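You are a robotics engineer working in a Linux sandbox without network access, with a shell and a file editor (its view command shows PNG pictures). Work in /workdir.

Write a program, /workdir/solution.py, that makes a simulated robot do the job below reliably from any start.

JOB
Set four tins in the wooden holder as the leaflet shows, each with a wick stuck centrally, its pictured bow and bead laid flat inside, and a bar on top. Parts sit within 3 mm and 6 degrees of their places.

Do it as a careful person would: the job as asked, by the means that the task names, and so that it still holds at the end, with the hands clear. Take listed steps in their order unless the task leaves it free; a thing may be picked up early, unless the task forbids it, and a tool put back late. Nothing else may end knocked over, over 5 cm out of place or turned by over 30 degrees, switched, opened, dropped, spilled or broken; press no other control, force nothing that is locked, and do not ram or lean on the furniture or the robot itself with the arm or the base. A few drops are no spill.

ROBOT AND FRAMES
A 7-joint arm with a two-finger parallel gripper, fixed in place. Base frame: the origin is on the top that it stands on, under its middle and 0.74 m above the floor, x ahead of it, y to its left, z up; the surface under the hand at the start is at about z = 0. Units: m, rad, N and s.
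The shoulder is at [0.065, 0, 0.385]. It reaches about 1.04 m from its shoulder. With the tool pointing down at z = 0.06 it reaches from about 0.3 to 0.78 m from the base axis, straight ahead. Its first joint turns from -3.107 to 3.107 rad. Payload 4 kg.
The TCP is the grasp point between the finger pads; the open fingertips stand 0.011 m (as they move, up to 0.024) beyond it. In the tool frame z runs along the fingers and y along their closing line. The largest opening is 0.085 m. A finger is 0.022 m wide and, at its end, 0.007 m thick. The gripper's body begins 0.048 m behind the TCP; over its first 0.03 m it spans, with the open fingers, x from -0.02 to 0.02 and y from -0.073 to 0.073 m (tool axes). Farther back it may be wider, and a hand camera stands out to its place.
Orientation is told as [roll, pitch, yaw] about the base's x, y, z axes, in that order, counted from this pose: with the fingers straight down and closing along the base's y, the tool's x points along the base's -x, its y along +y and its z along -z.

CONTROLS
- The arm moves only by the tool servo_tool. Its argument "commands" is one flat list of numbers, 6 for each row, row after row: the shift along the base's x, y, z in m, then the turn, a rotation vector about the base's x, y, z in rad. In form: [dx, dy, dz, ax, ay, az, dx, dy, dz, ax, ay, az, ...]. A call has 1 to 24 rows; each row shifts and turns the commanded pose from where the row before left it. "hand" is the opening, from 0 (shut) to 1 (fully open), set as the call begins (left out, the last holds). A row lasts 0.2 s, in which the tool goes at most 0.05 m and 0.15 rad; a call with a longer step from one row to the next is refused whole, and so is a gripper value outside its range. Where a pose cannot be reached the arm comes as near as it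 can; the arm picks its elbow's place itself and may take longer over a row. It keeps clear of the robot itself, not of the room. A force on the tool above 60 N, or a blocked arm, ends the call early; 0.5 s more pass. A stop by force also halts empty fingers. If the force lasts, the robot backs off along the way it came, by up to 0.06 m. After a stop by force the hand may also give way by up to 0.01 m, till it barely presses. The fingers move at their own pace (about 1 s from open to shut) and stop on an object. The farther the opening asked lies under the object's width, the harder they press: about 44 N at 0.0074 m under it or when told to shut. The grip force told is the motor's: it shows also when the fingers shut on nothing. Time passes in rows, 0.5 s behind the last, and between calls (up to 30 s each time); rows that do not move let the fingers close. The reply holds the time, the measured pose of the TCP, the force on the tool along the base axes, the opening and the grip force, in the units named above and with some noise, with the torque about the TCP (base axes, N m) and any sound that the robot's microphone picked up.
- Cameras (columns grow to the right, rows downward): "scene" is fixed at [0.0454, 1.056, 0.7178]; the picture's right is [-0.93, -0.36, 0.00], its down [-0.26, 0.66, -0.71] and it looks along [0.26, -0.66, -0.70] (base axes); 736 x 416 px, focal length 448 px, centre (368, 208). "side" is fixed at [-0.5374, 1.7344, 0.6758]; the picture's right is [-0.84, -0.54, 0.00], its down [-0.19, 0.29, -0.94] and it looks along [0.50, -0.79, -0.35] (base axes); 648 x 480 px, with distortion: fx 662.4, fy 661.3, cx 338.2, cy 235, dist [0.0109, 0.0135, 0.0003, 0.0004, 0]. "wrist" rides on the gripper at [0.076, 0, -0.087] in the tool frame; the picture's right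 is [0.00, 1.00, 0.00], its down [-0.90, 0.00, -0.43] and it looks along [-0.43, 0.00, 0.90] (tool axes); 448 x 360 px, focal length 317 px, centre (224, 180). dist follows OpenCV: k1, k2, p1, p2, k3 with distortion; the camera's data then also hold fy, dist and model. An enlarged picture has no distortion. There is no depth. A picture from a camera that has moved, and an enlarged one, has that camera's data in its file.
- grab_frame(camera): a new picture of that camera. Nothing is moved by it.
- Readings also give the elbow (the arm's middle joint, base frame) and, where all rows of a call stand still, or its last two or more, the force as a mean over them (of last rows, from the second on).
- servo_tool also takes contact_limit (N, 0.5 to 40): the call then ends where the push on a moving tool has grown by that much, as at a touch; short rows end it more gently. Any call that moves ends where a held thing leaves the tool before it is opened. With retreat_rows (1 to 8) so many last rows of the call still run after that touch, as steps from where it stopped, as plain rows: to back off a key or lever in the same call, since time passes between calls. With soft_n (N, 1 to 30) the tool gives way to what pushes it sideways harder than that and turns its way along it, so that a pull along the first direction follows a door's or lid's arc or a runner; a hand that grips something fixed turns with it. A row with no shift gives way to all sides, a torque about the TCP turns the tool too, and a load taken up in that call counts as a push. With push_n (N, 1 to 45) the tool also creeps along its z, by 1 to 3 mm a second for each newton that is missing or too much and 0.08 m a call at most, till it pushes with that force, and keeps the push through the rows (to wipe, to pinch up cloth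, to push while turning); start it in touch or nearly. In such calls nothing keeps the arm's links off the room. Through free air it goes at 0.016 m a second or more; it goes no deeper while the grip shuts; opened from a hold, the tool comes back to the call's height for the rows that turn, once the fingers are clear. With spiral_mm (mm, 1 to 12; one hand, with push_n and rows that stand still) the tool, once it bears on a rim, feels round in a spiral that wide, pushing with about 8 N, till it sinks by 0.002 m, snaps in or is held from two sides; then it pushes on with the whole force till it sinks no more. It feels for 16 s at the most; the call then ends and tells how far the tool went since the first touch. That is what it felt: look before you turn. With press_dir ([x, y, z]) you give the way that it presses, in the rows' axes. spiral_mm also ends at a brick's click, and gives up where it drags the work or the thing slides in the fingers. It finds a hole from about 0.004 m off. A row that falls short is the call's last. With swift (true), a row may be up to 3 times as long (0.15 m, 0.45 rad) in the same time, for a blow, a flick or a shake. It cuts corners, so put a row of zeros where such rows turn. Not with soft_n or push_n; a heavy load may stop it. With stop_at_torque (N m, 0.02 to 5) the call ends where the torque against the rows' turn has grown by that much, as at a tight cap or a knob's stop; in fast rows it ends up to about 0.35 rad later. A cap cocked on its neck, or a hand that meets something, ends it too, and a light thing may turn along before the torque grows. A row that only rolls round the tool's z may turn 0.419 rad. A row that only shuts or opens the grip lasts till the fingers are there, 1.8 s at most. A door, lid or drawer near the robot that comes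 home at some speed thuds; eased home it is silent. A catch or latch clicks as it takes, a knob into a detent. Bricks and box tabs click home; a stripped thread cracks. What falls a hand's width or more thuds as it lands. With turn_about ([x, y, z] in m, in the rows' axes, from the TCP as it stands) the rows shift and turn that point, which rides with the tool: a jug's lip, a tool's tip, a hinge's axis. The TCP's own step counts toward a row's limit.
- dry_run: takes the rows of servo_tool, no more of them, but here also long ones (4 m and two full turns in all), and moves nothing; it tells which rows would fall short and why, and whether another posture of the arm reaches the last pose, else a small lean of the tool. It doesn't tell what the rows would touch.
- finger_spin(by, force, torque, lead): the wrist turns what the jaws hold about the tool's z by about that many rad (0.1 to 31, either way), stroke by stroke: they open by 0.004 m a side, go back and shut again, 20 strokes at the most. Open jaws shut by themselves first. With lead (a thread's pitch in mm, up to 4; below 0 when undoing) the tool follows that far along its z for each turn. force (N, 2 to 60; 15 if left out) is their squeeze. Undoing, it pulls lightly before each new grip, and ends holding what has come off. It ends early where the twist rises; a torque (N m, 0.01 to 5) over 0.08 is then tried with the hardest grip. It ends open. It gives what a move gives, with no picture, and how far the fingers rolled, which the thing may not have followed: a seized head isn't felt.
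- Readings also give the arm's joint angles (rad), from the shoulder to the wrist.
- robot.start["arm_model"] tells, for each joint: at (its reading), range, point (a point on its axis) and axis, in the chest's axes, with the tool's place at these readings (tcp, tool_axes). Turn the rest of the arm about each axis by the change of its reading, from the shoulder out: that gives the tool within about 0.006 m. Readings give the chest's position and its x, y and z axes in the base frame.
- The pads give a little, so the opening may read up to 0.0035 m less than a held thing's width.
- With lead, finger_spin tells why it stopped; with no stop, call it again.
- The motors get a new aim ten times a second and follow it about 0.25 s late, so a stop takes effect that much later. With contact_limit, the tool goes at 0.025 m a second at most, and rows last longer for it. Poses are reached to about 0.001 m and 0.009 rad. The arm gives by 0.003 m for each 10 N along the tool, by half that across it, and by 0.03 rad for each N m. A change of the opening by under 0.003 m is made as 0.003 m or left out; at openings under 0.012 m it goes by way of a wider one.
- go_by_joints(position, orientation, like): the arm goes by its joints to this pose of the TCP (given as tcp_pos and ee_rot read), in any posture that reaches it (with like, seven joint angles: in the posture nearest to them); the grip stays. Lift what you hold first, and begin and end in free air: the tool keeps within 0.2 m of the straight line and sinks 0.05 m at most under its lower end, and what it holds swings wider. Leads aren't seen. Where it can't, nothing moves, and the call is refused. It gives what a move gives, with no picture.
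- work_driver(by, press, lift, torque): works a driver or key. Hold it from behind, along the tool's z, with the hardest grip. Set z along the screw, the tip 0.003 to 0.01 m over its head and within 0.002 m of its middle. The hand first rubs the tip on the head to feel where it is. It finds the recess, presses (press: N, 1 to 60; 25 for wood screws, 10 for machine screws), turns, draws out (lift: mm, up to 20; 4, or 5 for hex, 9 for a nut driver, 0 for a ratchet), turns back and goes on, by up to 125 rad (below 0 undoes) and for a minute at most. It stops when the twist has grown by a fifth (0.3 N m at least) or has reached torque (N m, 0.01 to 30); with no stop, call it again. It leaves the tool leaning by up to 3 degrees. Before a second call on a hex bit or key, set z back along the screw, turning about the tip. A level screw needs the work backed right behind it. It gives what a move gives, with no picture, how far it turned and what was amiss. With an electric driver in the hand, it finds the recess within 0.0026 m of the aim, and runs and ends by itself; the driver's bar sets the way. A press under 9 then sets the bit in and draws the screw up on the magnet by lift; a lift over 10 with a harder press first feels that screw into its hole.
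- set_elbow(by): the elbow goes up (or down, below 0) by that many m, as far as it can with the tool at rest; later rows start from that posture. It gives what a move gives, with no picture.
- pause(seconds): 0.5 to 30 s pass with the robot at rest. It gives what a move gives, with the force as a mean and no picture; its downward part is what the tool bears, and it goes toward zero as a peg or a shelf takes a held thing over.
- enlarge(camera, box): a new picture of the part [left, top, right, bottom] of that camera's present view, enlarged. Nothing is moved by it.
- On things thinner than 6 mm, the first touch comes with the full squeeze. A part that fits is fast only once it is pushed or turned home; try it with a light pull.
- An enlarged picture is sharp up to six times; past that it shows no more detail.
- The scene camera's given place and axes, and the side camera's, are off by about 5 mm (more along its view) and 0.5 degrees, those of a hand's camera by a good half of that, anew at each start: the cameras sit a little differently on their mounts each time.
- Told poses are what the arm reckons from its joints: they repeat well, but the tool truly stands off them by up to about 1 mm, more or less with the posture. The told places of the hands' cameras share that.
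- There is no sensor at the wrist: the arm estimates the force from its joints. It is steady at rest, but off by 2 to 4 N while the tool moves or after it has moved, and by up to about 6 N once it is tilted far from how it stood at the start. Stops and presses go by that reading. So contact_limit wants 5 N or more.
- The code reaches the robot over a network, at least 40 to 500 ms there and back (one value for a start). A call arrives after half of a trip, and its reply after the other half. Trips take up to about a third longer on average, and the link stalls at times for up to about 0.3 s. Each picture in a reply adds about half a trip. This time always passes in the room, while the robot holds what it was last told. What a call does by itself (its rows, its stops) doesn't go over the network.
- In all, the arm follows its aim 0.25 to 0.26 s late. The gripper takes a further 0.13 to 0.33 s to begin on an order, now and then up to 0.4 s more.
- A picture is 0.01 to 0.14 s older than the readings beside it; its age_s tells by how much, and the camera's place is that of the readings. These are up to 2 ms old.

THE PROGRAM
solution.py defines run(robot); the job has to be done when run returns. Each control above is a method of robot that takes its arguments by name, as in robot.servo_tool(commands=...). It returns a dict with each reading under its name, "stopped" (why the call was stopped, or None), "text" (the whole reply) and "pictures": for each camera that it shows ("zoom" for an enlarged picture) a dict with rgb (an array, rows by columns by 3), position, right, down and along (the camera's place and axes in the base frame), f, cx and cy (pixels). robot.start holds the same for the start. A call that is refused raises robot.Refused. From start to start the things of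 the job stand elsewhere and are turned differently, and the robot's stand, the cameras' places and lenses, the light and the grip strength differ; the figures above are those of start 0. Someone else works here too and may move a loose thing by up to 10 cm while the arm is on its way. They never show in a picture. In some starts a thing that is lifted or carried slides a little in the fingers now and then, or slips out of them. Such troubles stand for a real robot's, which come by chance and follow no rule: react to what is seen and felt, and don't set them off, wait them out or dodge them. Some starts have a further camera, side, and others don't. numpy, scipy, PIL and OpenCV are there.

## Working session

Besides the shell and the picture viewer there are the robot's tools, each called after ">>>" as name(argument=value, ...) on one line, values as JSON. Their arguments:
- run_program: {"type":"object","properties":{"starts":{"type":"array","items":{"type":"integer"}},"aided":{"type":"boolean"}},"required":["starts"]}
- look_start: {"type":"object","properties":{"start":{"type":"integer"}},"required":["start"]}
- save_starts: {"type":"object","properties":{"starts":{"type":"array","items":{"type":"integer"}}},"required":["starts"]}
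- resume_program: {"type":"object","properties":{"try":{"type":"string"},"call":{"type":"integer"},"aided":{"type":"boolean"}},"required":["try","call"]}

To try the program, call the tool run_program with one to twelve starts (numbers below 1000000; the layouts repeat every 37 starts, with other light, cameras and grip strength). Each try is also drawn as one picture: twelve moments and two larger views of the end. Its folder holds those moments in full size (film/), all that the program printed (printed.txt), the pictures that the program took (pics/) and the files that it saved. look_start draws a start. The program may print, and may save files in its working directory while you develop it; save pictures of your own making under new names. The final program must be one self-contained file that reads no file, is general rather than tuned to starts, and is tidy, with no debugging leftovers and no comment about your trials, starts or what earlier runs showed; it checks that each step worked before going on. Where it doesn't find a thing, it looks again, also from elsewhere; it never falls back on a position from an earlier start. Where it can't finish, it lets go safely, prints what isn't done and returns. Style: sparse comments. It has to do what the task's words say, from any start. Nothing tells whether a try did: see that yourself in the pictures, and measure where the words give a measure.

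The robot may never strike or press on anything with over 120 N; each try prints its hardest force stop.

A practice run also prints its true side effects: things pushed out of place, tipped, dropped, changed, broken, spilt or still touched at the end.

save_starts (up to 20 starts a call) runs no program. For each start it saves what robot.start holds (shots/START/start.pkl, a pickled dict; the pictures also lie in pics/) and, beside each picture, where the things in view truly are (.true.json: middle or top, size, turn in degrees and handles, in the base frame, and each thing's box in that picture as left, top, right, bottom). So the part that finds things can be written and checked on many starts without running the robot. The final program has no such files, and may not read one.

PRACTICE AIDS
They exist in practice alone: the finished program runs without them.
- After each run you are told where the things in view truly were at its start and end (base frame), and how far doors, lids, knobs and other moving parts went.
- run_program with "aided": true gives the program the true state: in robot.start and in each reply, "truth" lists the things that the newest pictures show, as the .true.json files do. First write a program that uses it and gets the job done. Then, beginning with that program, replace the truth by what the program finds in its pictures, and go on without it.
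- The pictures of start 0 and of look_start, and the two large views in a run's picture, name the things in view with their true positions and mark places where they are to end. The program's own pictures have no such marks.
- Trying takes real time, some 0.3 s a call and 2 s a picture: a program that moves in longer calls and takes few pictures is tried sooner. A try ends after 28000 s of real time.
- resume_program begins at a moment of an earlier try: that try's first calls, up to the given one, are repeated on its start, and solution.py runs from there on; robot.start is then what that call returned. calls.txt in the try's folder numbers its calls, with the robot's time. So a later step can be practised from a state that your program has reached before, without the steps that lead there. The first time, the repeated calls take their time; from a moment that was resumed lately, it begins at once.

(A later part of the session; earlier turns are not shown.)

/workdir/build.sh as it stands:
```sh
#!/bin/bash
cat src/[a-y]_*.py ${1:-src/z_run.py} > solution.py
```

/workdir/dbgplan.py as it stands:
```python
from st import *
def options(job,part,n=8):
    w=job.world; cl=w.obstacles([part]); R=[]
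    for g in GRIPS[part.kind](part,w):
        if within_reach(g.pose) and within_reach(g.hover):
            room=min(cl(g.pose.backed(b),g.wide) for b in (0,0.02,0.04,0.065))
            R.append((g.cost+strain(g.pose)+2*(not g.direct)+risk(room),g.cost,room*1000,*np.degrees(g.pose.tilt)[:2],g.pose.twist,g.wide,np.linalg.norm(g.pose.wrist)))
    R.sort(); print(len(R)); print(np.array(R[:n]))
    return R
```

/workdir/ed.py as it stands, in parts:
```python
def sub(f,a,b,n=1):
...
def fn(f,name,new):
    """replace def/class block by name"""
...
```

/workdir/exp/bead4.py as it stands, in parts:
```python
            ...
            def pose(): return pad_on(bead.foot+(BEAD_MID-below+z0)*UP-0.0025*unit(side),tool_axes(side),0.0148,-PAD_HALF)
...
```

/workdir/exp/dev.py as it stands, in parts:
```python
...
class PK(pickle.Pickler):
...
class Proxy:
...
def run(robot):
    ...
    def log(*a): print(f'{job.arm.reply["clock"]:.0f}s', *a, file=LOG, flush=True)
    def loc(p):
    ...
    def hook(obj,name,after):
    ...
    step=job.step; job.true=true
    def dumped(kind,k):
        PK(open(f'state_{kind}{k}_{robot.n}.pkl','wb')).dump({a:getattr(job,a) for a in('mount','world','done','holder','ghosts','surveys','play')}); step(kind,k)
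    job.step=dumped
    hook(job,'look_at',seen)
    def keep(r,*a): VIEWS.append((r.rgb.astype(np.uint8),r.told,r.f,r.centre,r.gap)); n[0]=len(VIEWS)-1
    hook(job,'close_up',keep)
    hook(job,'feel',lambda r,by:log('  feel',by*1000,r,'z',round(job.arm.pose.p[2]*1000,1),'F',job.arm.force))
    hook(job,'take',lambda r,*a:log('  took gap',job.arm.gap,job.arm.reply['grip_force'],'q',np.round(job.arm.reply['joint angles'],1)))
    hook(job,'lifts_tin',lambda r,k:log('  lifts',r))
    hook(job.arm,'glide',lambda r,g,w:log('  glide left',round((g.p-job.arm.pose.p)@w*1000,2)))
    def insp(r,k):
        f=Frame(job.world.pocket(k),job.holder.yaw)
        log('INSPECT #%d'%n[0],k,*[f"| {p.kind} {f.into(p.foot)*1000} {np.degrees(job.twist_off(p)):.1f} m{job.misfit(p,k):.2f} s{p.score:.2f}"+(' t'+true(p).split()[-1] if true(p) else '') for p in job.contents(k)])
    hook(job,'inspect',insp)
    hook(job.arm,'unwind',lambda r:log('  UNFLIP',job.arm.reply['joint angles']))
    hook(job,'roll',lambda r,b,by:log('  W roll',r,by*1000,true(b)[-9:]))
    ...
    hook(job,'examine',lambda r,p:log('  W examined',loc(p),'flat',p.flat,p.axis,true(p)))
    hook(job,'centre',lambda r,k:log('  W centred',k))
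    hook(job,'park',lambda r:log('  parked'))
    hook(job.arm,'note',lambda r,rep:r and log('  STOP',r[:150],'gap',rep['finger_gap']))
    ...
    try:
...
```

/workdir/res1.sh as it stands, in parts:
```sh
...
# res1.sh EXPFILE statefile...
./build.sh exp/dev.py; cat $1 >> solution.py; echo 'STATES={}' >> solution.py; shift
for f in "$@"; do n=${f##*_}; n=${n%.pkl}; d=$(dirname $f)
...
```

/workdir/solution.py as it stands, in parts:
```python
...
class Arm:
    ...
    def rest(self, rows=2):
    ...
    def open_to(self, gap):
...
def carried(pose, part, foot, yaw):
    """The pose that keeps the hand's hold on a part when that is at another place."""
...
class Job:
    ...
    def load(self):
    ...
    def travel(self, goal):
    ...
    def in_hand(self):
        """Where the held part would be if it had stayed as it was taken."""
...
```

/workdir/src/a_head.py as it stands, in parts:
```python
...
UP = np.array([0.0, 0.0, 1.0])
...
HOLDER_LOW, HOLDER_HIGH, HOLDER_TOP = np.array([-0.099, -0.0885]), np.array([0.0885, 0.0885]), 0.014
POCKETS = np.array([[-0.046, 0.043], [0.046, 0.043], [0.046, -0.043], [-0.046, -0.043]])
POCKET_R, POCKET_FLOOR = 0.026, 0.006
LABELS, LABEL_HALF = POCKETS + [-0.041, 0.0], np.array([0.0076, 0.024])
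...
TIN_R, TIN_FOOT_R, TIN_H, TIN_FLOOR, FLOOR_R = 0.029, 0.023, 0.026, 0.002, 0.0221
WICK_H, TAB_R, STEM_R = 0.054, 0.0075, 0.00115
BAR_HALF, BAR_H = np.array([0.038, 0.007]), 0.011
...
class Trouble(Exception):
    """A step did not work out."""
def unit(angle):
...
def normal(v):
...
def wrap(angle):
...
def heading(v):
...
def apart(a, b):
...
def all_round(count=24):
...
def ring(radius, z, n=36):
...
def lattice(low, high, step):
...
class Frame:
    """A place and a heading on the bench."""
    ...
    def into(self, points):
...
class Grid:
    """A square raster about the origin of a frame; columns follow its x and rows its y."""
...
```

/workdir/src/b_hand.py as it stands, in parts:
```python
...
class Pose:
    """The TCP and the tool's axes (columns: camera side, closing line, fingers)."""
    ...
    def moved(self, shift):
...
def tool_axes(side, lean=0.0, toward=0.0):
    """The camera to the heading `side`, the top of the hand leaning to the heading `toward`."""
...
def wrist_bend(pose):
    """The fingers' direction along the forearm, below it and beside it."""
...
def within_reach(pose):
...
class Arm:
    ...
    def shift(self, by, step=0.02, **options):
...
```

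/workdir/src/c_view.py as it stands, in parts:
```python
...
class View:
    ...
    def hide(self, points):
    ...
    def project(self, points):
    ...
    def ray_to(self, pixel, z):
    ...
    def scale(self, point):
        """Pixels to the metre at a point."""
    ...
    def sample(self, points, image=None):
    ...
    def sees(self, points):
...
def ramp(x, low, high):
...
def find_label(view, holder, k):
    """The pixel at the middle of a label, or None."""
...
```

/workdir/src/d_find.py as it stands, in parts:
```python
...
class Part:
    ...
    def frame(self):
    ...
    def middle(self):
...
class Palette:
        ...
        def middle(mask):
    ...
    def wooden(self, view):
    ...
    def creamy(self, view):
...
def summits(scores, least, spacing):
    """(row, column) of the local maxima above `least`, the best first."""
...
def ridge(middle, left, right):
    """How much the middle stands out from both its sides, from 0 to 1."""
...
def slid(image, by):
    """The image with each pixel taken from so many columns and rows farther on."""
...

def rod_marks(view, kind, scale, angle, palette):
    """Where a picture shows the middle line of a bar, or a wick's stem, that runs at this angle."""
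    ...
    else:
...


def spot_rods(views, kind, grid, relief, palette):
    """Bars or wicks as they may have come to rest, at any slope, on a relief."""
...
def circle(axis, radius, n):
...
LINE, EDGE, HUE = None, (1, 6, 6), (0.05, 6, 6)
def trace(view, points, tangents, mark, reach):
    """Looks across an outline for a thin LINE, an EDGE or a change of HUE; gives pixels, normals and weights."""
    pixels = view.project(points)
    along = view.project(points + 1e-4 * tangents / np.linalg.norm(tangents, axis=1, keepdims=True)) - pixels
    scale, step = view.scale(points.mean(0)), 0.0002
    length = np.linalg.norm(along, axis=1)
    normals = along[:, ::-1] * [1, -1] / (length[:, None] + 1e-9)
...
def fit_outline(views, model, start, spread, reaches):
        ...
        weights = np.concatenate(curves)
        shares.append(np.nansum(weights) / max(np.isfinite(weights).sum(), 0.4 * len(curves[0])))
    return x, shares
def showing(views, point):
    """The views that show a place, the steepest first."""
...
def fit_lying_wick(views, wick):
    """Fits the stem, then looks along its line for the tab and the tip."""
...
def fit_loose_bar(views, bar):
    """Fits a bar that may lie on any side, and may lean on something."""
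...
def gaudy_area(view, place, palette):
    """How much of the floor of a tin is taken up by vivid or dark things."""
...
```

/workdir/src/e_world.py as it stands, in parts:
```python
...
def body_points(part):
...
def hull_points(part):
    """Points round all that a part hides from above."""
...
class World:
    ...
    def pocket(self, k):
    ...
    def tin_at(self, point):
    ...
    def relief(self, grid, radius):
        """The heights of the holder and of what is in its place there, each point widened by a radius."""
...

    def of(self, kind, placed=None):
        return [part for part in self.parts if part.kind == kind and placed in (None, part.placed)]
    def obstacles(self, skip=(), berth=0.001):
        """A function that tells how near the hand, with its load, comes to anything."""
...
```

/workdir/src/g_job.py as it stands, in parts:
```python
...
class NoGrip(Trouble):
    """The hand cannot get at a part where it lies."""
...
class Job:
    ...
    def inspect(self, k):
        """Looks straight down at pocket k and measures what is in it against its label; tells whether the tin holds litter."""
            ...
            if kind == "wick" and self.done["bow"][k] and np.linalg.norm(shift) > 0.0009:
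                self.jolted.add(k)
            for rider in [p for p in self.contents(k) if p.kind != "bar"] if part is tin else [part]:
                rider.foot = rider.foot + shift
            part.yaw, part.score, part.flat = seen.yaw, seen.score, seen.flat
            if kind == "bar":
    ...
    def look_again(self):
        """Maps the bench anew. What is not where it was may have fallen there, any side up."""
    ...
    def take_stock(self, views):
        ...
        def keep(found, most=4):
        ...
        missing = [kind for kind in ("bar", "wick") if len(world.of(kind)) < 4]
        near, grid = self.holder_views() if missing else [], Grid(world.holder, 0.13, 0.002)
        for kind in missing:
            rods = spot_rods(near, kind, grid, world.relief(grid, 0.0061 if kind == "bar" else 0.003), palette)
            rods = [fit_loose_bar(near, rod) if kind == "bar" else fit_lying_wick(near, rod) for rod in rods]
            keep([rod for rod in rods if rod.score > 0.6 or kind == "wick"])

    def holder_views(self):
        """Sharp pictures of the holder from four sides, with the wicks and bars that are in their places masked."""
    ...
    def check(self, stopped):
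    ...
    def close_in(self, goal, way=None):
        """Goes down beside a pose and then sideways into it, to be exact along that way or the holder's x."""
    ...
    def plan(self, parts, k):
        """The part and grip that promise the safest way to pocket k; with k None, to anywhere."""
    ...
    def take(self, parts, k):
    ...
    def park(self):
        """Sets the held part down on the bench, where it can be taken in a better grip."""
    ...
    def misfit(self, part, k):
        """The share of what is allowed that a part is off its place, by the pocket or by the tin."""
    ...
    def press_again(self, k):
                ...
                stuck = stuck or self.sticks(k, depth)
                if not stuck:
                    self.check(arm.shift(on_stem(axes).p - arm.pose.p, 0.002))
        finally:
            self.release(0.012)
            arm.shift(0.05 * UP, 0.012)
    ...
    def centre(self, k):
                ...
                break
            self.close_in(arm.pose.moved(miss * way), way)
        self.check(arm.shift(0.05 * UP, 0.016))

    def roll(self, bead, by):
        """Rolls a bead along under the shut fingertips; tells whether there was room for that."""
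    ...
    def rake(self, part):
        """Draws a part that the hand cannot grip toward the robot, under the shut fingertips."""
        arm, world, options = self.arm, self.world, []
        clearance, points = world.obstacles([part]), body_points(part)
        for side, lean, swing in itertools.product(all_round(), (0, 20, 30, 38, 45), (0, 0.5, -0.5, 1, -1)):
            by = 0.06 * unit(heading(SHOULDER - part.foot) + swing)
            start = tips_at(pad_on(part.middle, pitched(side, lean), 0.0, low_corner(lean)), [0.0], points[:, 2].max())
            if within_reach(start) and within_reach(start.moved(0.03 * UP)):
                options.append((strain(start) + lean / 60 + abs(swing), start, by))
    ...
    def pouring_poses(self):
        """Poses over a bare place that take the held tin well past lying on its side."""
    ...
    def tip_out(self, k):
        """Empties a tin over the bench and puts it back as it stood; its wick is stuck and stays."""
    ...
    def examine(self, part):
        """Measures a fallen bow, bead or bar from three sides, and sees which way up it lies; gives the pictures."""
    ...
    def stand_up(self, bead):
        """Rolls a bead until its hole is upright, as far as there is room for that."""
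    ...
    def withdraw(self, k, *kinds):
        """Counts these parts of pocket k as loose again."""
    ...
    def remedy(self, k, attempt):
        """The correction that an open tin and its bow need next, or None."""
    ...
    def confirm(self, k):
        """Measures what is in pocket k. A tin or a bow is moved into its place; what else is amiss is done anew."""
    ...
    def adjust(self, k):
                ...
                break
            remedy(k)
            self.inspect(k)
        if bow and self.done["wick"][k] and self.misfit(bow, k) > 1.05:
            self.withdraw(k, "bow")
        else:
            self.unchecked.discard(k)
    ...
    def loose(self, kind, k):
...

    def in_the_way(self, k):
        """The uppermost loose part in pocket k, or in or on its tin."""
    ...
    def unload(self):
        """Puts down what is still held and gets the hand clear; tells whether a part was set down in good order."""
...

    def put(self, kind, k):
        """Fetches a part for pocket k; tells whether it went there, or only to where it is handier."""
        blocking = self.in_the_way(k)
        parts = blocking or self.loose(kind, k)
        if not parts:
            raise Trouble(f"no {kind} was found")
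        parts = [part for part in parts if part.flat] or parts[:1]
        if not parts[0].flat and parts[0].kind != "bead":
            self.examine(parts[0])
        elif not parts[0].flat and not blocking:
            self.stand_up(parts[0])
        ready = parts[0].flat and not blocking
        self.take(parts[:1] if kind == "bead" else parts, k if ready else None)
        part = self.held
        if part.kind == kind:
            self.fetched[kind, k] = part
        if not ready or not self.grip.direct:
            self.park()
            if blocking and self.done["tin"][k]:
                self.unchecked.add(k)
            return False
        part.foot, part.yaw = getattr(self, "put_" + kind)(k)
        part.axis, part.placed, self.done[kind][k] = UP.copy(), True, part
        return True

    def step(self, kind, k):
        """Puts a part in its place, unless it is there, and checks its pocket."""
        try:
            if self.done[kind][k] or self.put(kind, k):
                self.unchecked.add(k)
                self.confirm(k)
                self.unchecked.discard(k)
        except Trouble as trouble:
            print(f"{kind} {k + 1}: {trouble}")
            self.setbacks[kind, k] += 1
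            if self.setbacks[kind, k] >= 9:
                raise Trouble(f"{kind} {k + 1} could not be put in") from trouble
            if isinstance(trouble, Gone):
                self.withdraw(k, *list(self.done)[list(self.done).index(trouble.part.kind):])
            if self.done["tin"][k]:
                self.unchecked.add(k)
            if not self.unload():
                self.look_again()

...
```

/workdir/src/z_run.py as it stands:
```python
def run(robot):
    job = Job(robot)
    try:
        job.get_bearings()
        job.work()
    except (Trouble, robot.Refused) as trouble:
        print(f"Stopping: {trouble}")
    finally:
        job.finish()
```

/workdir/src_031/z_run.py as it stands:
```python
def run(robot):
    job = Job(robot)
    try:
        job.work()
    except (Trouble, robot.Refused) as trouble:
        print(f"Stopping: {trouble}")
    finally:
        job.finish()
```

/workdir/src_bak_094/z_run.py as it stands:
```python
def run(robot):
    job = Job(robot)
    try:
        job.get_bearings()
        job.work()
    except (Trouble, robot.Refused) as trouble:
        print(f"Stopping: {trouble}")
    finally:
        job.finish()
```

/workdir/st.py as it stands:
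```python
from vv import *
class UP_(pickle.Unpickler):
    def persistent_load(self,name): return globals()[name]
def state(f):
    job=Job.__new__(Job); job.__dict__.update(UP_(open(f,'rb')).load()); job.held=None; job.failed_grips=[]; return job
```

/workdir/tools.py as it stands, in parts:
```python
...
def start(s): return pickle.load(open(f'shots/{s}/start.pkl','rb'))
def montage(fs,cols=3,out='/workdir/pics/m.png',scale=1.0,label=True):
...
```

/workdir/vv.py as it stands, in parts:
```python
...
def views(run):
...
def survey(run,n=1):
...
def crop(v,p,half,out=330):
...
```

```bash
cd /workdir && python - <<'E'
from ed import *
sub('g_job','''        self.jolted.add(k)

    def press_again''','''        self.jolted.add(k)
        self.inspect(k)

    def press_again''')
sub('g_job','''        if not stuck:
            self.withdraw(k, "wick")
''','''        if not stuck:
            self.withdraw(k, "wick")
        self.inspect(k)
''')
sub('g_job','''            self.close_in(arm.pose.moved(miss * way), way)
        self.check(arm.shift(0.05 * UP, 0.016))
''','''            self.close_in(arm.pose.moved(miss * way), way)
        self.check(arm.shift(0.05 * UP, 0.016))
        self.inspect(k)
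''')
sub('g_job','''            remedy(k)
            self.inspect(k)
        if bow and self.done["wick"][k] and self.misfit(bow, k) > 1.05:
            self.withdraw(k, "bow")
''','''            remedy(k)
        if bow and self.done["wick"][k] and self.misfit(bow, k) > 1.05:
            self.withdraw(k, "bow")
            self.fetched.pop(("bow", k), None)
''')
fn('g_job','in_the_way','''
    def pockets_under(self, part, margin):
        distances = np.linalg.norm((body_points(part)[:, None] - self.holder.out(POCKETS))[..., :2], axis=-1)
        return set(np.flatnonzero(distances.min(0) < TIN_R + margin).tolist())

    def in_the_way(self, k):
        """The uppermost loose part in pocket k, or in or on its tin."""
        parts = [part for part in self.world.parts if not part.placed and part.kind != "tin"
                 and k in self.pockets_under(part, -0.004 if self.done["tin"][k] else 0.005)]
        return sorted(parts, key=lambda part: -part.foot[2])[:1]

    def doubt(self, pockets):
        self.unchecked |= {k for k in pockets if self.done["tin"][k]}

    def dislodge(self, part):
        """Gets a part that the hand cannot grip to where it can."""
        k = next((k for k, tin in enumerate(self.done["tin"]) if tin and tin is self.world.tin_at(part.foot)), None)
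        if k is None:
            self.rake(part)
            return
        self.doubt([k])
        if self.done["bar"][k]:
            self.withdraw(k, "bar")
        elif part.kind == "bow":
            self.world.parts.remove(part)  # the next look into the tin tells whether it may stay there
            self.ghosts.append(part)
        else:
            self.tip_out(k)
''')
fn('g_job','put','''
    def put(self, kind, k):
        """Fetches a part for pocket k; tells whether it went there, or only to where it is handier."""
        blocking = self.in_the_way(k)
        parts = blocking or self.loose(kind, k)
        if not parts:
            self.doubt(range(4))
            raise Trouble(f"no {kind} was found")
        parts = [part for part in parts if part.flat] or parts[:1]
        first, in_tin = parts[0], self.world.tin_at(parts[0].foot) in filter(None, self.done["tin"])
        try:
            if in_tin and (first.kind == "bow" or sum(apart(pose.p, first.middle) < 0.03 for pose in self.failed_grips) > 2):
                raise NoGrip()
            if not first.flat and first.kind != "bead":
                self.examine(first)
            elif not first.flat and not blocking and not in_tin:
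                self.stand_up(first)
            ready = first.flat and (not blocking or first.kind == kind == "wick")
            self.take([first] if kind == "bead" else parts, k if ready else None)
        except NoGrip:
            self.dislodge(first)
            return False
        part = self.held
        self.doubt(self.pockets_under(part, 0.003))
        if part.kind == kind:
            self.fetched[kind, k] = part
        if not ready or not self.grip.direct:
            self.park()
            return False
        part.foot, part.yaw = getattr(self, "put_" + kind)(k)
        part.axis, part.placed, self.done[kind][k] = UP.copy(), True, part
        return True
''')
fn('g_job','step','''
    def step(self, kind, k):
        """Puts a part in its place, unless it is there, and checks its pocket."""
        try:
            if (self.done[kind][k] and not self.in_the_way(k)) or self.put(kind, k):
                self.doubt([k])
                self.confirm(k)
        except Trouble as trouble:
            print(f"{kind} {k + 1}: {trouble}")
            self.setbacks[kind, k] += 1
            if self.setbacks[kind, k] >= 9:
                raise Trouble(f"{kind} {k + 1} could not be put in") from trouble
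            if isinstance(trouble, Gone):
                self.withdraw(k, *list(self.done)[list(self.done).index(trouble.part.kind):])
            self.doubt([k])
            if not self.unload():
                self.look_again()
''')
sub('g_job','''        arm, world, options = self.arm, self.world, []
        clearance, points = world.obstacles([part]), body_points(part)
''','''        arm, world, options = self.arm, self.world, []
        clearance, points = world.obstacles([part]), body_points(part)
''')
sub('g_job','if within_reach(start) and within_reach(start.moved(0.03 * UP)):','if within_reach(start) and within_reach(start.moved(0.03 * UP)) and part.kind != "wick":')
E
python - <<'E'
# litter false alarms on old inspect views
from st import *
import re,glob
out=[]
for run in ['088_start1','088_start2','088_start4','088_start14','088_start16','082_start13','082_start17','077_start15']:
    run='runs/'+run
    try: V,h=views(run)
    except Exception as e: print(run,'no views'); continue
    job=state(sorted(glob.glob(run+'/state_wick0*'))[0]); pal=job.world.palette; pal.holder=h; A=[];B=[]
    L=[l for l in open(run+'/log.txt') if 'INSPECT' in l]
    for l in L[::max(1,len(L)//25)]:
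        m=re.search(r'INSPECT #(\d+) (\d)',l); n,k=int(m[1]),int(m[2])
        P={a:(np.array(b.split(),float)/1000,float(c)) for a,b,c in re.findall(r'\| (\w+) \[(.*?)\] (\S+)',l)}
        v=V[n-1 if 'bar' in P else n]; f=Frame(h.out(POCKETS[k],POCKET_FLOOR),h.yaw)
        px=find_label(V[n-2 if 'bar' in P else n-1],h,k); 
        if px is None: continue
        off=V[n-2 if 'bar' in P else n-1].ray_to(px,HOLDER_TOP)-h.out(LABELS[k],HOLDER_TOP)
        tin=f.out(P['tin'][0],POCKET_FLOOR)+off
        if 'bow' in P and 'bead' not in P: B.append(round(gaudy_area(v,tin,pal)*1e6))
        for a,(xy,tw) in P.items():
            if a!='tin': v.hide(hull_points(Part(a,f.out(xy,0.03 if a=='bar' else 0.008),h.yaw+np.radians(tw)+np.pi/2*(a=='bar')))+off)
        A.append(round(gaudy_area(v,tin,pal)*1e6))
        if A[-1]>30: out.append((run,n,A[-1]))
    print(run,sorted(A)[-6:],len(A),'bows',sorted(B)[:3])
print(out)
E
```

```text
runs/088_start1 [0, 0, 0, 0, 0, 0] 47 bows [115, 120, 124]
runs/088_start2 [0, 0, 0, 0, 0, 0] 39 bows [116, 117, 126]
runs/088_start4 [136, 136, 136, 138, 141, 142] 26 bows [121, 125, 194]
runs/088_start14 [0, 0, 0, 0, 0, 0] 28 bows [119, 134, 195]
runs/088_start16 [0, 0, 0, 0, 0, 0] 36 bows [137, 201, 203]
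runs/082_start13 [0, 0, 0, 0, 0, 0] 39 bows [132, 132, 144]
runs/082_start17 [0, 0, 0, 0, 0, 0] 32 bows [126, 129, 193]
runs/077_start15 [0, 0, 0, 0, 0, 0] 29 bows [122, 127, 128]
[('runs/088_start4', 101, 136), ('runs/088_start4', 106, 134), ('runs/088_start4', 111, 136), ('runs/088_start4', 113, 130), ('runs/088_start4', 115, 138), ('runs/088_start4', 117, 142), ('runs/088_start4', 119, 136), ('runs/088_start4', 121, 141)]
```

```bash
cd /workdir && grep -n 'STOCK\|!!' runs/088_start19/log.txt | cut -c1-90 | sed -n 6,16p; ls runs/088_start19/state_bar* | head -20 | xargs -n1 basename | tr '\n' ' '; python - <<'E'
from st import *
S,h=survey('runs/088_start19',9)
V=showing(S,h.origin)[:4]
montage([crop(v,h.origin+0.02*UP,0.13,440)[0] for v in V[:2]],2)
E
```

```text
726:!! bow 4: the wick is not in its place
728:3707s STOCK 1552 
746:!! wick 4: a bow is not where it was
747:3860s STOCK 1633 
758:!! wick 4: a bow is not where it was
759:3970s STOCK 1702 
864:!! bar 4: the grip on a bar failed
865:4460s STOCK 1943 
880:!! bar 4: the arm was stopped: stopped in row 9: the held thing left the tool; the com
881:4616s STOCK 2022
887:!! bar 4: the grip on a bar failed
state_bar0_2922.pkl state_bar1_2952.pkl state_bar2_2981.pkl state_bar2_2997.pkl state_bar3_3023.pkl state_bar3_3130.pkl state_bar3_3158.pkl state_bar3_3267.pkl state_bar3_3379.pkl state_bar3_3491.pkl state_bar3_3603.pkl state_bar3_3719.pkl state_bar3_3826.pkl state_bar3_3938.pkl 
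```

View /workdir/pics/m.png

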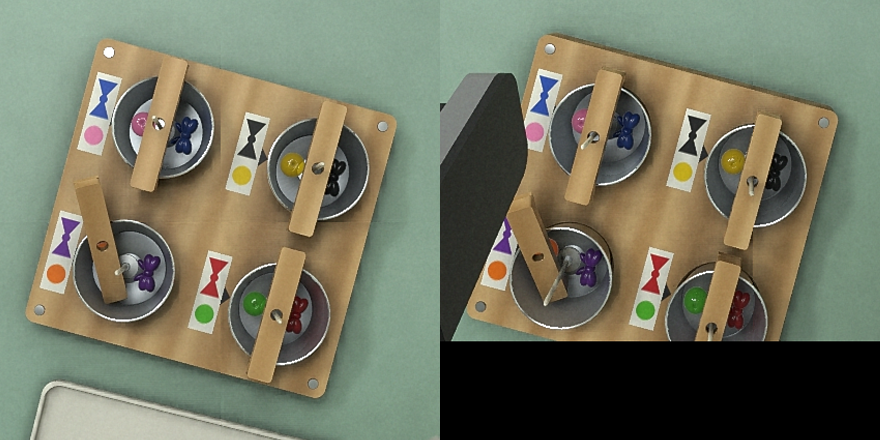

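```bash
cd /workdir && cat > rods.py <<'E'
from st import *
import time
def test(V,w,kind,show=True):
    grid=Grid(w.holder,0.13,0.002); t=time.time()
    R=spot_rods(V,kind,grid,w.relief(grid,0.0061 if kind=='bar' else 0.003),w.palette); t1=time.time()
    F=[fit_loose_bar(V,r) if kind=='bar' else fit_lying_wick(V,r) for r in R]
    print(kind,'t',round(t1-t,1),round(time.time()-t1,1))
    def d(p): return f"{np.append(w.holder.into(p.middle),p.middle[2])*1000} yaw {np.degrees(wrap(p.yaw-w.holder.yaw)):.0f} el {np.degrees(np.arcsin(p.axis[2])):.0f} s {p.score:.2f}"
    for r,f in zip(R,F): print('  ',d(r),'->',d(f),f.flat)
    if show and F:
        b=max(F,key=lambda f:f.score); ims=[]
        for v in V:
            im,mark=crop(v,b.middle,0.06,300); ims.append(mark(body_points(b)))
        montage(ims,4)
    return F
def mask(V,w):
    for view, part in itertools.product(V, w.of("bar", placed=True)): view.hide(hull_points(part))
    for view, part in itertools.product(V, w.of("wick", placed=True)): view.hide(np.vstack([part.foot + ring(0.002, z, 8) for z in (0.0, WICK_H)]))
E
python - <<'E'
from rods import *
S,h=survey('runs/088_start19',9)
job=state('runs/088_start19/state_bar3_3158.pkl'); w=job.world; w.palette.holder=h
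for p in w.of('bar',True):
    if apart(p.foot,w.pocket(3))<0.02: w.parts.remove(p)
V=showing(S,w.pocket(3))[:4]; mask(V,w)
test(V,w,'wick',False); test(V,w,'bar')
E
```

```text
wick t 11.0 0.1
   [ 6.91 43.99 18.19] yaw 110 el -7 s 0.89 -> [10.57 34.59 17.15] yaw -73 el 7 s 0.14 True
   [ 3.09 43.99 18.19] yaw 70 el -7 s 0.87 -> [ 3.09 43.99 18.19] yaw 70 el -7 s 0.00 True
   [54.55 43.4  42.73] yaw 115 el 57 s 0.83 -> [54.55 43.4  42.73] yaw 115 el 57 s 0.00 True
   [ 5.85 49.62 18.19] yaw -75 el -7 s 0.82 -> [ 5.85 49.62 18.19] yaw -75 el -7 s 0.00 True
   [17.66 48.41 33.47] yaw -115 el 1 s 0.81 -> [17.66 48.41 33.47] yaw -115 el 1 s 0.00 True
   [ 8.59 43.34 18.19] yaw -80 el -7 s 0.79 -> [ 8.59 43.34 18.19] yaw -80 el -7 s 0.00 True
   [53.89 37.89 42.47] yaw 105 el 57 s 0.78 -> [53.89 37.89 42.47] yaw 105 el 57 s 0.00 True
   [ 19.66 -50.41  33.47] yaw 115 el 1 s 0.78 -> [ 19.66 -50.41  33.47] yaw 115 el 1 s 0.00 Truesolution:810: RuntimeWarning: Mean of empty slice.
numpy/_core/_methods.py:136: RuntimeWarning: invalid value encountered in divide
  ret = um.true_divide(
Traceback (most recent call last):
  File "<stdin>", line 7, in <module>
  File "/workdir/rods.py", line 6, in test
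    F=[fit_loose_bar(V,r) if kind=='bar' else fit_lying_wick(V,r) for r in R]
       ~~~~~~~~~~~~~^^^^^
  File "solution", line 1005, in fit_loose_bar
  File "solution", line 844, in fit_outline
  File "solution", line 816, in trace
cv2.error: OpenCV(4.12.0) /io/opencv/modules/imgproc/src/imgwarp.cpp:1703: error: (-215:Assertion failed) !_map1.empty() in function 'remap'
```

View /workdir/pics/m.png

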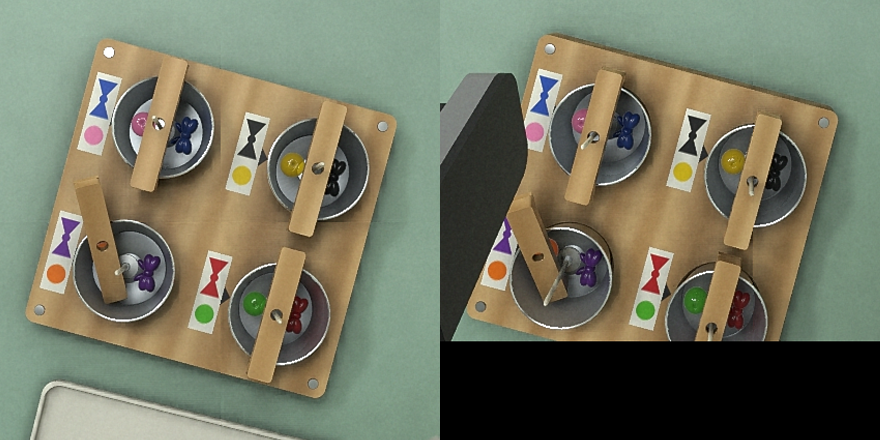

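```bash
cd /workdir && python - <<'E'
from ed import *
sub('d_find','''    pixels = view.project(points)
    along =''','''    pixels = view.project(points)
    if not len(points):
        return pixels, pixels, np.zeros(0)
    along =''')
sub('d_find','max(np.isfinite(weights).sum(), 0.4 * len(curves[0])))','max(np.isfinite(weights).sum(), 0.4 * len(curves[0]), 1))')
fn('d_find','rod_marks','''
def rod_marks(view, kind, scale, palette, decoys):
    """For twelve directions, where a picture shows the middle line of a bar, or a wick's stem away from the decoys."""
    gate, marks = np.float32(palette.wooden(view) if kind == "bar" else palette.creamy(view)), []
    for pixel in view.project(decoys).round().astype(int) if kind == "wick" else ():
        cv2.circle(gate, tuple(pixel.tolist()), int(0.002 * scale), 0, -1)
    for angle in all_round()[:12]:
        along, across = (unit(angle + a)[:2] * 0.001 * scale for a in (0, np.pi / 2))
        if kind == "wick":
            found = ridge(view.tone, slid(view.tone, 2.4 * across), slid(view.tone, -2.4 * across))
        else:
            over, on = (np.sqrt((slid(view.tone, 0.7 * d) - slid(view.tone, -0.7 * d)) ** 2 @ np.float32(EDGE)) for d in (across, along))
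            edges = ramp(over - on, 0.03, 0.12)
            edges = np.max([slid(edges, d * across) for d in (-1.5, -0.75, 0, 0.75, 1.5)], axis=0)
            found = np.minimum(slid(edges, 7 * across), slid(edges, -7 * across))
        marks.append(cv2.dilate(np.float32(found * gate), np.ones((3, 3))))
    return marks
''')
fn('d_find','spot_rods','''
def spot_rods(views, kind, world):
    """Bars or wicks as they may have come to rest, at any slope, on the holder and its tins."""
    if kind == "bar":
        spots, depths, shown = np.linspace(-0.032, 0.032, 13), np.full(13, 0.005), np.linspace(-0.035, 0.035, 12)
        yaws, slopes = np.radians(np.arange(0, 180, 4)), np.radians(np.arange(-48, 49, 8))
    else:  # counted from where it balances
        spots, depths, shown = np.linspace(-0.012, 0.04, 13), np.r_[TAB_R, np.full(12, STEM_R)], np.linspace(-0.002, 0.04, 12)
        yaws, slopes = np.radians(np.arange(0, 360, 5)), np.radians(np.arange(-15, 58, 8))
    grid = Grid(world.holder, 0.13, 0.002)
    relief, cells, decoys = world.relief(grid, 0.0061 if kind == "bar" else 0.003), grid.points(0), world.pale_lines()
    marks = [rod_marks(view, kind, view.scale(grid.frame.origin + 0.025 * UP), world.palette, decoys) for view in views]
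    best, axes, middles = np.zeros(grid.shape, np.float32), np.zeros(cells.shape), np.zeros(cells.shape)
    for yaw in yaws:
        heights = np.array([np.max([slid(relief, spot * np.cos(slope) / grid.step * unit(yaw)[:2]) + depth * np.cos(slope) - spot * np.sin(slope)
                                    for spot, depth in zip(spots, depths)], axis=0) for slope in slopes])
        for slope, height, rests in zip(slopes, heights, (heights < heights.min(0) + 0.0015) & (heights > 0.0075)):
            if not rests.any():
                continue
            axis, score = np.cos(slope) * unit(grid.frame.yaw + yaw) + np.sin(slope) * UP, np.zeros(grid.shape)
            balance = cells + height[..., None] * UP
            points = balance[rests][:, None] + np.outer(shown, axis)
            for view, images in zip(views, marks):
                seen, image = view.sees(points), images[int(round(heading(view.axes[:2] @ axis) / np.pi * 12)) % 12]
                score[rests] += (view.sample(points, image) * seen).sum(1) / np.maximum(seen.sum(1), 7) / len(views)
            better = score > best
            best[better], axes[better], middles[better] = score[better], axis, balance[better]
    found = []
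    for cell in summits(best, 0.3, 3)[:8 if kind == "bar" else 30]:
        middle, axis = middles[cell], axes[cell]
        up = normal(UP - axis[2] * axis)
        found.append(Part("bar", middle - up * BAR_H / 2, heading(axis), up, score=best[cell], flat=False) if kind == "bar"
                     else Part("wick", middle + spots[0] * axis, heading(axis), axis, score=best[cell]))
    return found
''')
sub('e_world','''    def of(self, kind''','''    def pale_lines(self):
        """Points on the labels and the rims, which look like wicks."""
        labels = [self.holder.out(label + lattice(-LABEL_HALF, LABEL_HALF, 0.002), HOLDER_TOP) for label in LABELS]
        return np.vstack(labels + [tin.foot + ring(TIN_R - 0.0005, TIN_H, 120) for tin in self.of("tin")])

    def of(self, kind''')
sub('g_job','''        near, grid = self.holder_views() if missing else [], Grid(world.holder, 0.13, 0.002)
        for kind in missing:
            rods = spot_rods(near, kind, grid, world.relief(grid, 0.0061 if kind == "bar" else 0.003), palette)
            rods = [fit_loose_bar(near, rod) if kind == "bar" else fit_lying_wick(near, rod) for rod in rods]
''','''        near = self.holder_views() if missing else []
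        for kind in missing:
            rods = [(fit_loose_bar if kind == "bar" else fit_lying_wick)(near, rod) for rod in spot_rods(near, kind, world)]
''')
E
sed -i "s/R=spot_rods(V,kind,grid.*w.palette); t1/R=spot_rods(V,kind,w); t1/; s/for r,f in zip(R,F): print/for r,f in list(zip(R,F))[:top]: print/; s/def test(V,w,kind,show=True)/def test(V,w,kind,show=True,top=5)/" rods.py
python - <<'E'
from rods import *
S,h=survey('runs/088_start19',9)
job=state('runs/088_start19/state_bar3_3158.pkl'); w=job.world; w.palette.holder=h
for p in w.of('bar',True):
    if apart(p.foot,w.pocket(3))<0.02: w.parts.remove(p)
V=showing(S,w.pocket(3))[:4]; mask(V,w)
print(max(f.score for f in test(V,w,'wick',False))); test(V,w,'bar')
E
```

```text
wick t 10.6 0.9
   [54.55 43.4  42.73] yaw 115 el 57 s 0.83 -> [54.55 43.4  42.73] yaw 115 el 57 s 0.00 True
   [56.71 38.76 36.68] yaw 95 el 9 s 0.78 -> [56.71 38.76 36.68] yaw 95 el 9 s 0.00 True
   [-57.24 -90.71  13.5 ] yaw 5 el 9 s 0.77 -> [-57.24 -90.71  13.5 ] yaw 5 el 9 s 0.00 True
   [-60.76 -90.71  13.5 ] yaw 175 el 9 s 0.76 -> [-60.76 -90.71  13.5 ] yaw 175 el 9 s 0.00 True
   [-50.43 -89.26  17.1 ] yaw -175 el -15 s 0.75 -> [-63.84 -89.76  15.43] yaw 4 el 15 s 0.06 True
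0.06689817528367302
bar t 7.3 2.0
   [-62.  -32.   34.4] yaw 116 el 66 s 0.96 -> [-62.16 -29.3   30.91] yaw 114 el 63 s 0.89 False
   [-10.   52.   23.4] yaw 88 el 82 s 0.63 -> [-9.13 53.57 24.62] yaw 89 el 83 s 0.56 False
   [-12.    40.    37.38] yaw 88 el 58 s 0.61 -> [-9.25 40.33 37.4 ] yaw 90 el 58 s 0.50 False
   [78.   52.   36.24] yaw 84 el 58 s 0.60 -> [76.32 52.39 32.49] yaw 83 el 57 s 0.61 False
   [-12.   -28.    21.72] yaw 96 el 90 s 0.60 -> [-12.76 -27.41  22.01] yaw 98 el 90 s 0.44 False
```

View /workdir/pics/m.png

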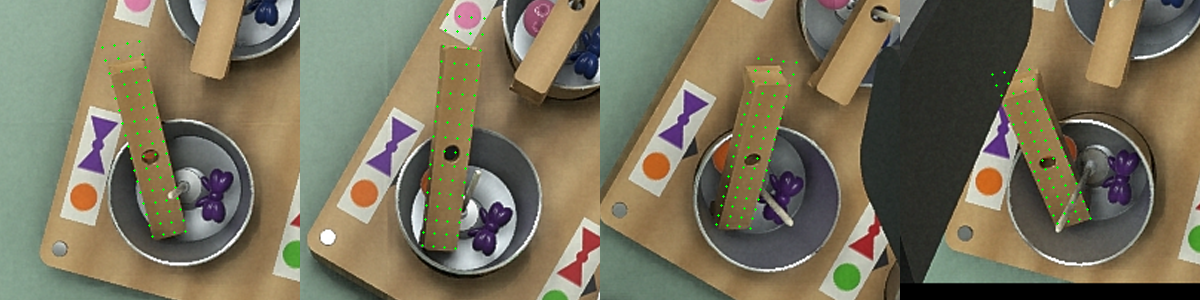

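```bash
cd /workdir && python - <<'E'
from ed import *
sub('g_job','''        for kind in missing:
            rods = [(fit_loose_bar if kind == "bar" else fit_lying_wick)(near, rod) for rod in spot_rods(near, kind, world)]
            keep([rod for rod in rods if rod.score > 0.6 or kind == "wick"])
''','''        if "bar" in missing:
            fits = [(fit_loose_bar(near, rod), rod.score) for rod in spot_rods(near, "bar", world)]
            keep([replace(bar, score=bar.score * score) for bar, score in fits])
        if "wick" in missing:
            keep([fit_lying_wick(near, rod) for rod in spot_rods(near, "wick", world)])
''')
E
python - <<'E'
from rods import *
from dbgplan import options
job=state('runs/088_start19/state_bar3_3158.pkl'); w=job.world; h=w.holder
for p in w.of('bar',True):
    if apart(p.foot,w.pocket(3))<0.02: w.parts.remove(p)
ax=np.cos(.47)*unit(h.yaw+np.radians(114))+np.sin(.47)*UP; up=normal(UP-ax[2]*ax)
bar=Part('bar',h.out([-0.06216,-0.0293],0.0309)-up*BAR_H/2,heading(ax),up,flat=False); w.parts.append(bar)
options(job,bar,4)
class A:
    gap=0.057; twist=0
    def can_follow(s,p): return True
import glob
for run in ['088_start1','088_start2','088_start4','088_start14','088_start16','088_start19','082_start13','082_start17','082_start18']:
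    job=state(sorted(glob.glob(f'runs/{run}/state_bow1*'))[0]); w=job.world; w.wall=getattr(w,'wall',.408); job.arm=A(); job.arm.pose=Pose(w.holder.origin+.1*UP,tool_axes(1.2)); t=time.time(); out=[]
    for k in range(4):
        tin=job.done['tin'][k]; tin.flat=False
        try:
            p,g=job.plan([tin],None); out.append(round(np.degrees(np.linalg.norm(g.pose.tilt))))
        except Trouble: out.append(None)
        tin.flat=True
    job.held=tin
    try: P=job.pouring_poses(); print(run,out,w.holder.into(P[0].p)*1000,P[0].p[2],np.degrees(P[-1].tilt),round(P[0].twist,2),round(P[-1].twist,2),wrist_bend(P[-1]),round(time.time()-t,1))
    except Trouble as e: print(run,out,e)
job=state('runs/088_start14/state_bar2_1643.pkl')
E
```

```text
378
[[ 4.32  1.29  2.21 -2.8  -1.26  0.73  0.03  0.52]
 [ 4.37  0.62  0.23 15.45  6.93  0.89  0.03  0.44]
 [ 4.42  0.95  0.16  6.32  2.84  0.8   0.03  0.47]
 [ 4.53  0.29  0.32 24.57 11.02  0.99  0.03  0.41]]
088_start1 [38, 38, 38, 38] [-260.  -20.] 0.068 [44.   76.21 -0.  ] 0.83 1.73 [0.1  0.13 0.99] 2.0
088_start2 [38, 38, 38, 38] [-240.  180.] 0.06 [ 55.15 -55.15   0.  ] 0.01 0.01 [-0.23 -0.97  0.01] 1.9
088_start4 [38, 38, 38, 38] [-260.   20.] 0.068 [62.23 62.23 -0.  ] 0.71 1.42 [-0.02 -0.15  0.99] 1.9
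088_start14 [38, 38, 38, 38] [-180.  100.] 0.06 [78. -0.  0.] -0.01 -0.01 [-0.19 -0.98 -0.01] 1.8
088_start16 [38, 38, 38, 38] [ 60. 180.] 0.068 [-44.   -76.21   0.  ] -0.83 -1.42 [ 0.03 -0.15 -0.99] 1.9
088_start19 [38, 38, 38, 38] [-200.   40.] 0.068 [76.21 44.   -0.  ] 0.57 1.11 [-0.1  -0.44  0.89] 1.9
082_start13 [38, 38, 38, 38] [-220.   60.] 0.06 [67.55 39.   -0.  ] 2.13 2.56 [-0.35  0.77  0.54] 2.0
082_start17 [38, 38, 38, 38] [-220.  -20.] 0.068 [88. -0.  0.] 0.84 1.75 [0.1  0.15 0.98] 1.9Traceback (most recent call last):
  File "<stdin>", line 14, in <module>
IndexError: list index out of range
```

```bash
cd /workdir && python - <<'E'
s=open('exp/dev.py').read()
s=s.replace("""    hook(job.arm,'glide',lambda r,g,w:log('  glide left',round((g.p-job.arm.pose.p)@w*1000,2)))
""","""    def before(name):
        f=getattr(job,name)
        def g(*a,**k):
            log('  W',name,*[loc(x) if isinstance(x,Part) else x for x in a],round(job.bow_back*1000,2) if name=='push' else ''); return f(*a,**k)
        g.__name__=name; setattr(job,name,g)
    for name in('push','drag','press_again','tip_out','rake','dislodge','centre'): before(name)
    def near(r):
        PK(open(f'near{job.surveys}.pkl','wb')).dump(([(x.rgb.clip(0,255).astype(np.uint8),x.told,x.f,x.centre,x.gap) for x in r],job.mount,job.world,robot.truth))
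    hook(job,'holder_views',near)
    drops=dict(min(DROPS.items(),key=lambda d:np.linalg.norm(np.subtract(d[0],robot.r.start['tcp_pos'])))[1]) if 'DROPS' in globals() else {}
    carry=job.carry_over
    def dropping(k,rise):
        place=carry(k,rise); d=drops.pop((job.held.kind,k),None)
        if d:
            p=job.in_hand(); arm=job.arm
            job.travel(carried(arm.pose,p,Frame(p.foot,job.holder.yaw).out(np.array(d[:2])/1000,p.foot[2]+(d[3]/1000 if d[3:] else 0)),p.yaw+np.radians(d[2])))
            arm.open_to(arm.gap+0.012); arm.rest(2); raise Trouble('INJECTED drop')
        return place
    job.carry_over=dropping
""")
s=s.replace("""    hook(job,'centre',lambda r,k:log('  W centred',k))\n""","")
s=s.replace("""    def dumped(kind,k):
""","""    def dumped(kind,k):
        if time.time()-t0>globals().get('LIMIT',9e9): raise Trouble('dev time limit')
""")
s=s.replace("('mount','world','done','holder','ghosts','surveys','play')","('mount','world','done','holder','ghosts','surveys','play','unchecked','jolted','fetched','label_errors','bow_back')")
s=s.replace("""log('INSPECT #%d'%n[0],k,*[""","""log('INSPECT #%d'%n[0],k,'LITTER'*int(r),*[""")
open('exp/dev.py','w').write(s)
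E
cat > mkdrops.py <<'E'
import pickle,sys
def mk(D,limit):
    out={tuple(pickle.load(open(f'/workdir/shots/{s}/start.pkl','rb'))['tcp_pos']):d for s,d in D.items()}
    assert len(out)==len(D)
    open('/workdir/solution.py','a').write(f'\nDROPS={out!r}\nLIMIT={limit}\n')
E
./build.sh exp/dev.py; python - <<'E'
from mkdrops import mk
mk({14:{},16:{('bar',0):(10,25,20),('bar',2):(-30,10,-50)},19:{('wick',1):(24,0,0),('wick',2):(-30,15,0,15)},4:{},18:{('bead',1):(-92,-12,0),('bar',1):(-35,-20,60)},7:{('bow',2):(-22,90,30),('bar',3):(5,8,10)}},1900)
E
tail -3 solution.py | cut -c1-300; python -m pyflakes solution.py 2>/dev/null | head
```

```text
DROPS={(0.1225, 0.4227, 0.3151): {}, (0.4128, 0.2645, 0.3099): {('bar', 0): (10, 25, 20), ('bar', 2): (-30, 10, -50)}, (0.3951, 0.1437, 0.297): {('wick', 1): (24, 0, 0), ('wick', 2): (-30, 15, 0, 15)}, (0.2199, 0.3918, 0.2997): {}, (0.3562, 0.4104, 0.3073): {('bead', 1): (-92, -12, 0), ('bar', 1): (
LIMIT=1900
```

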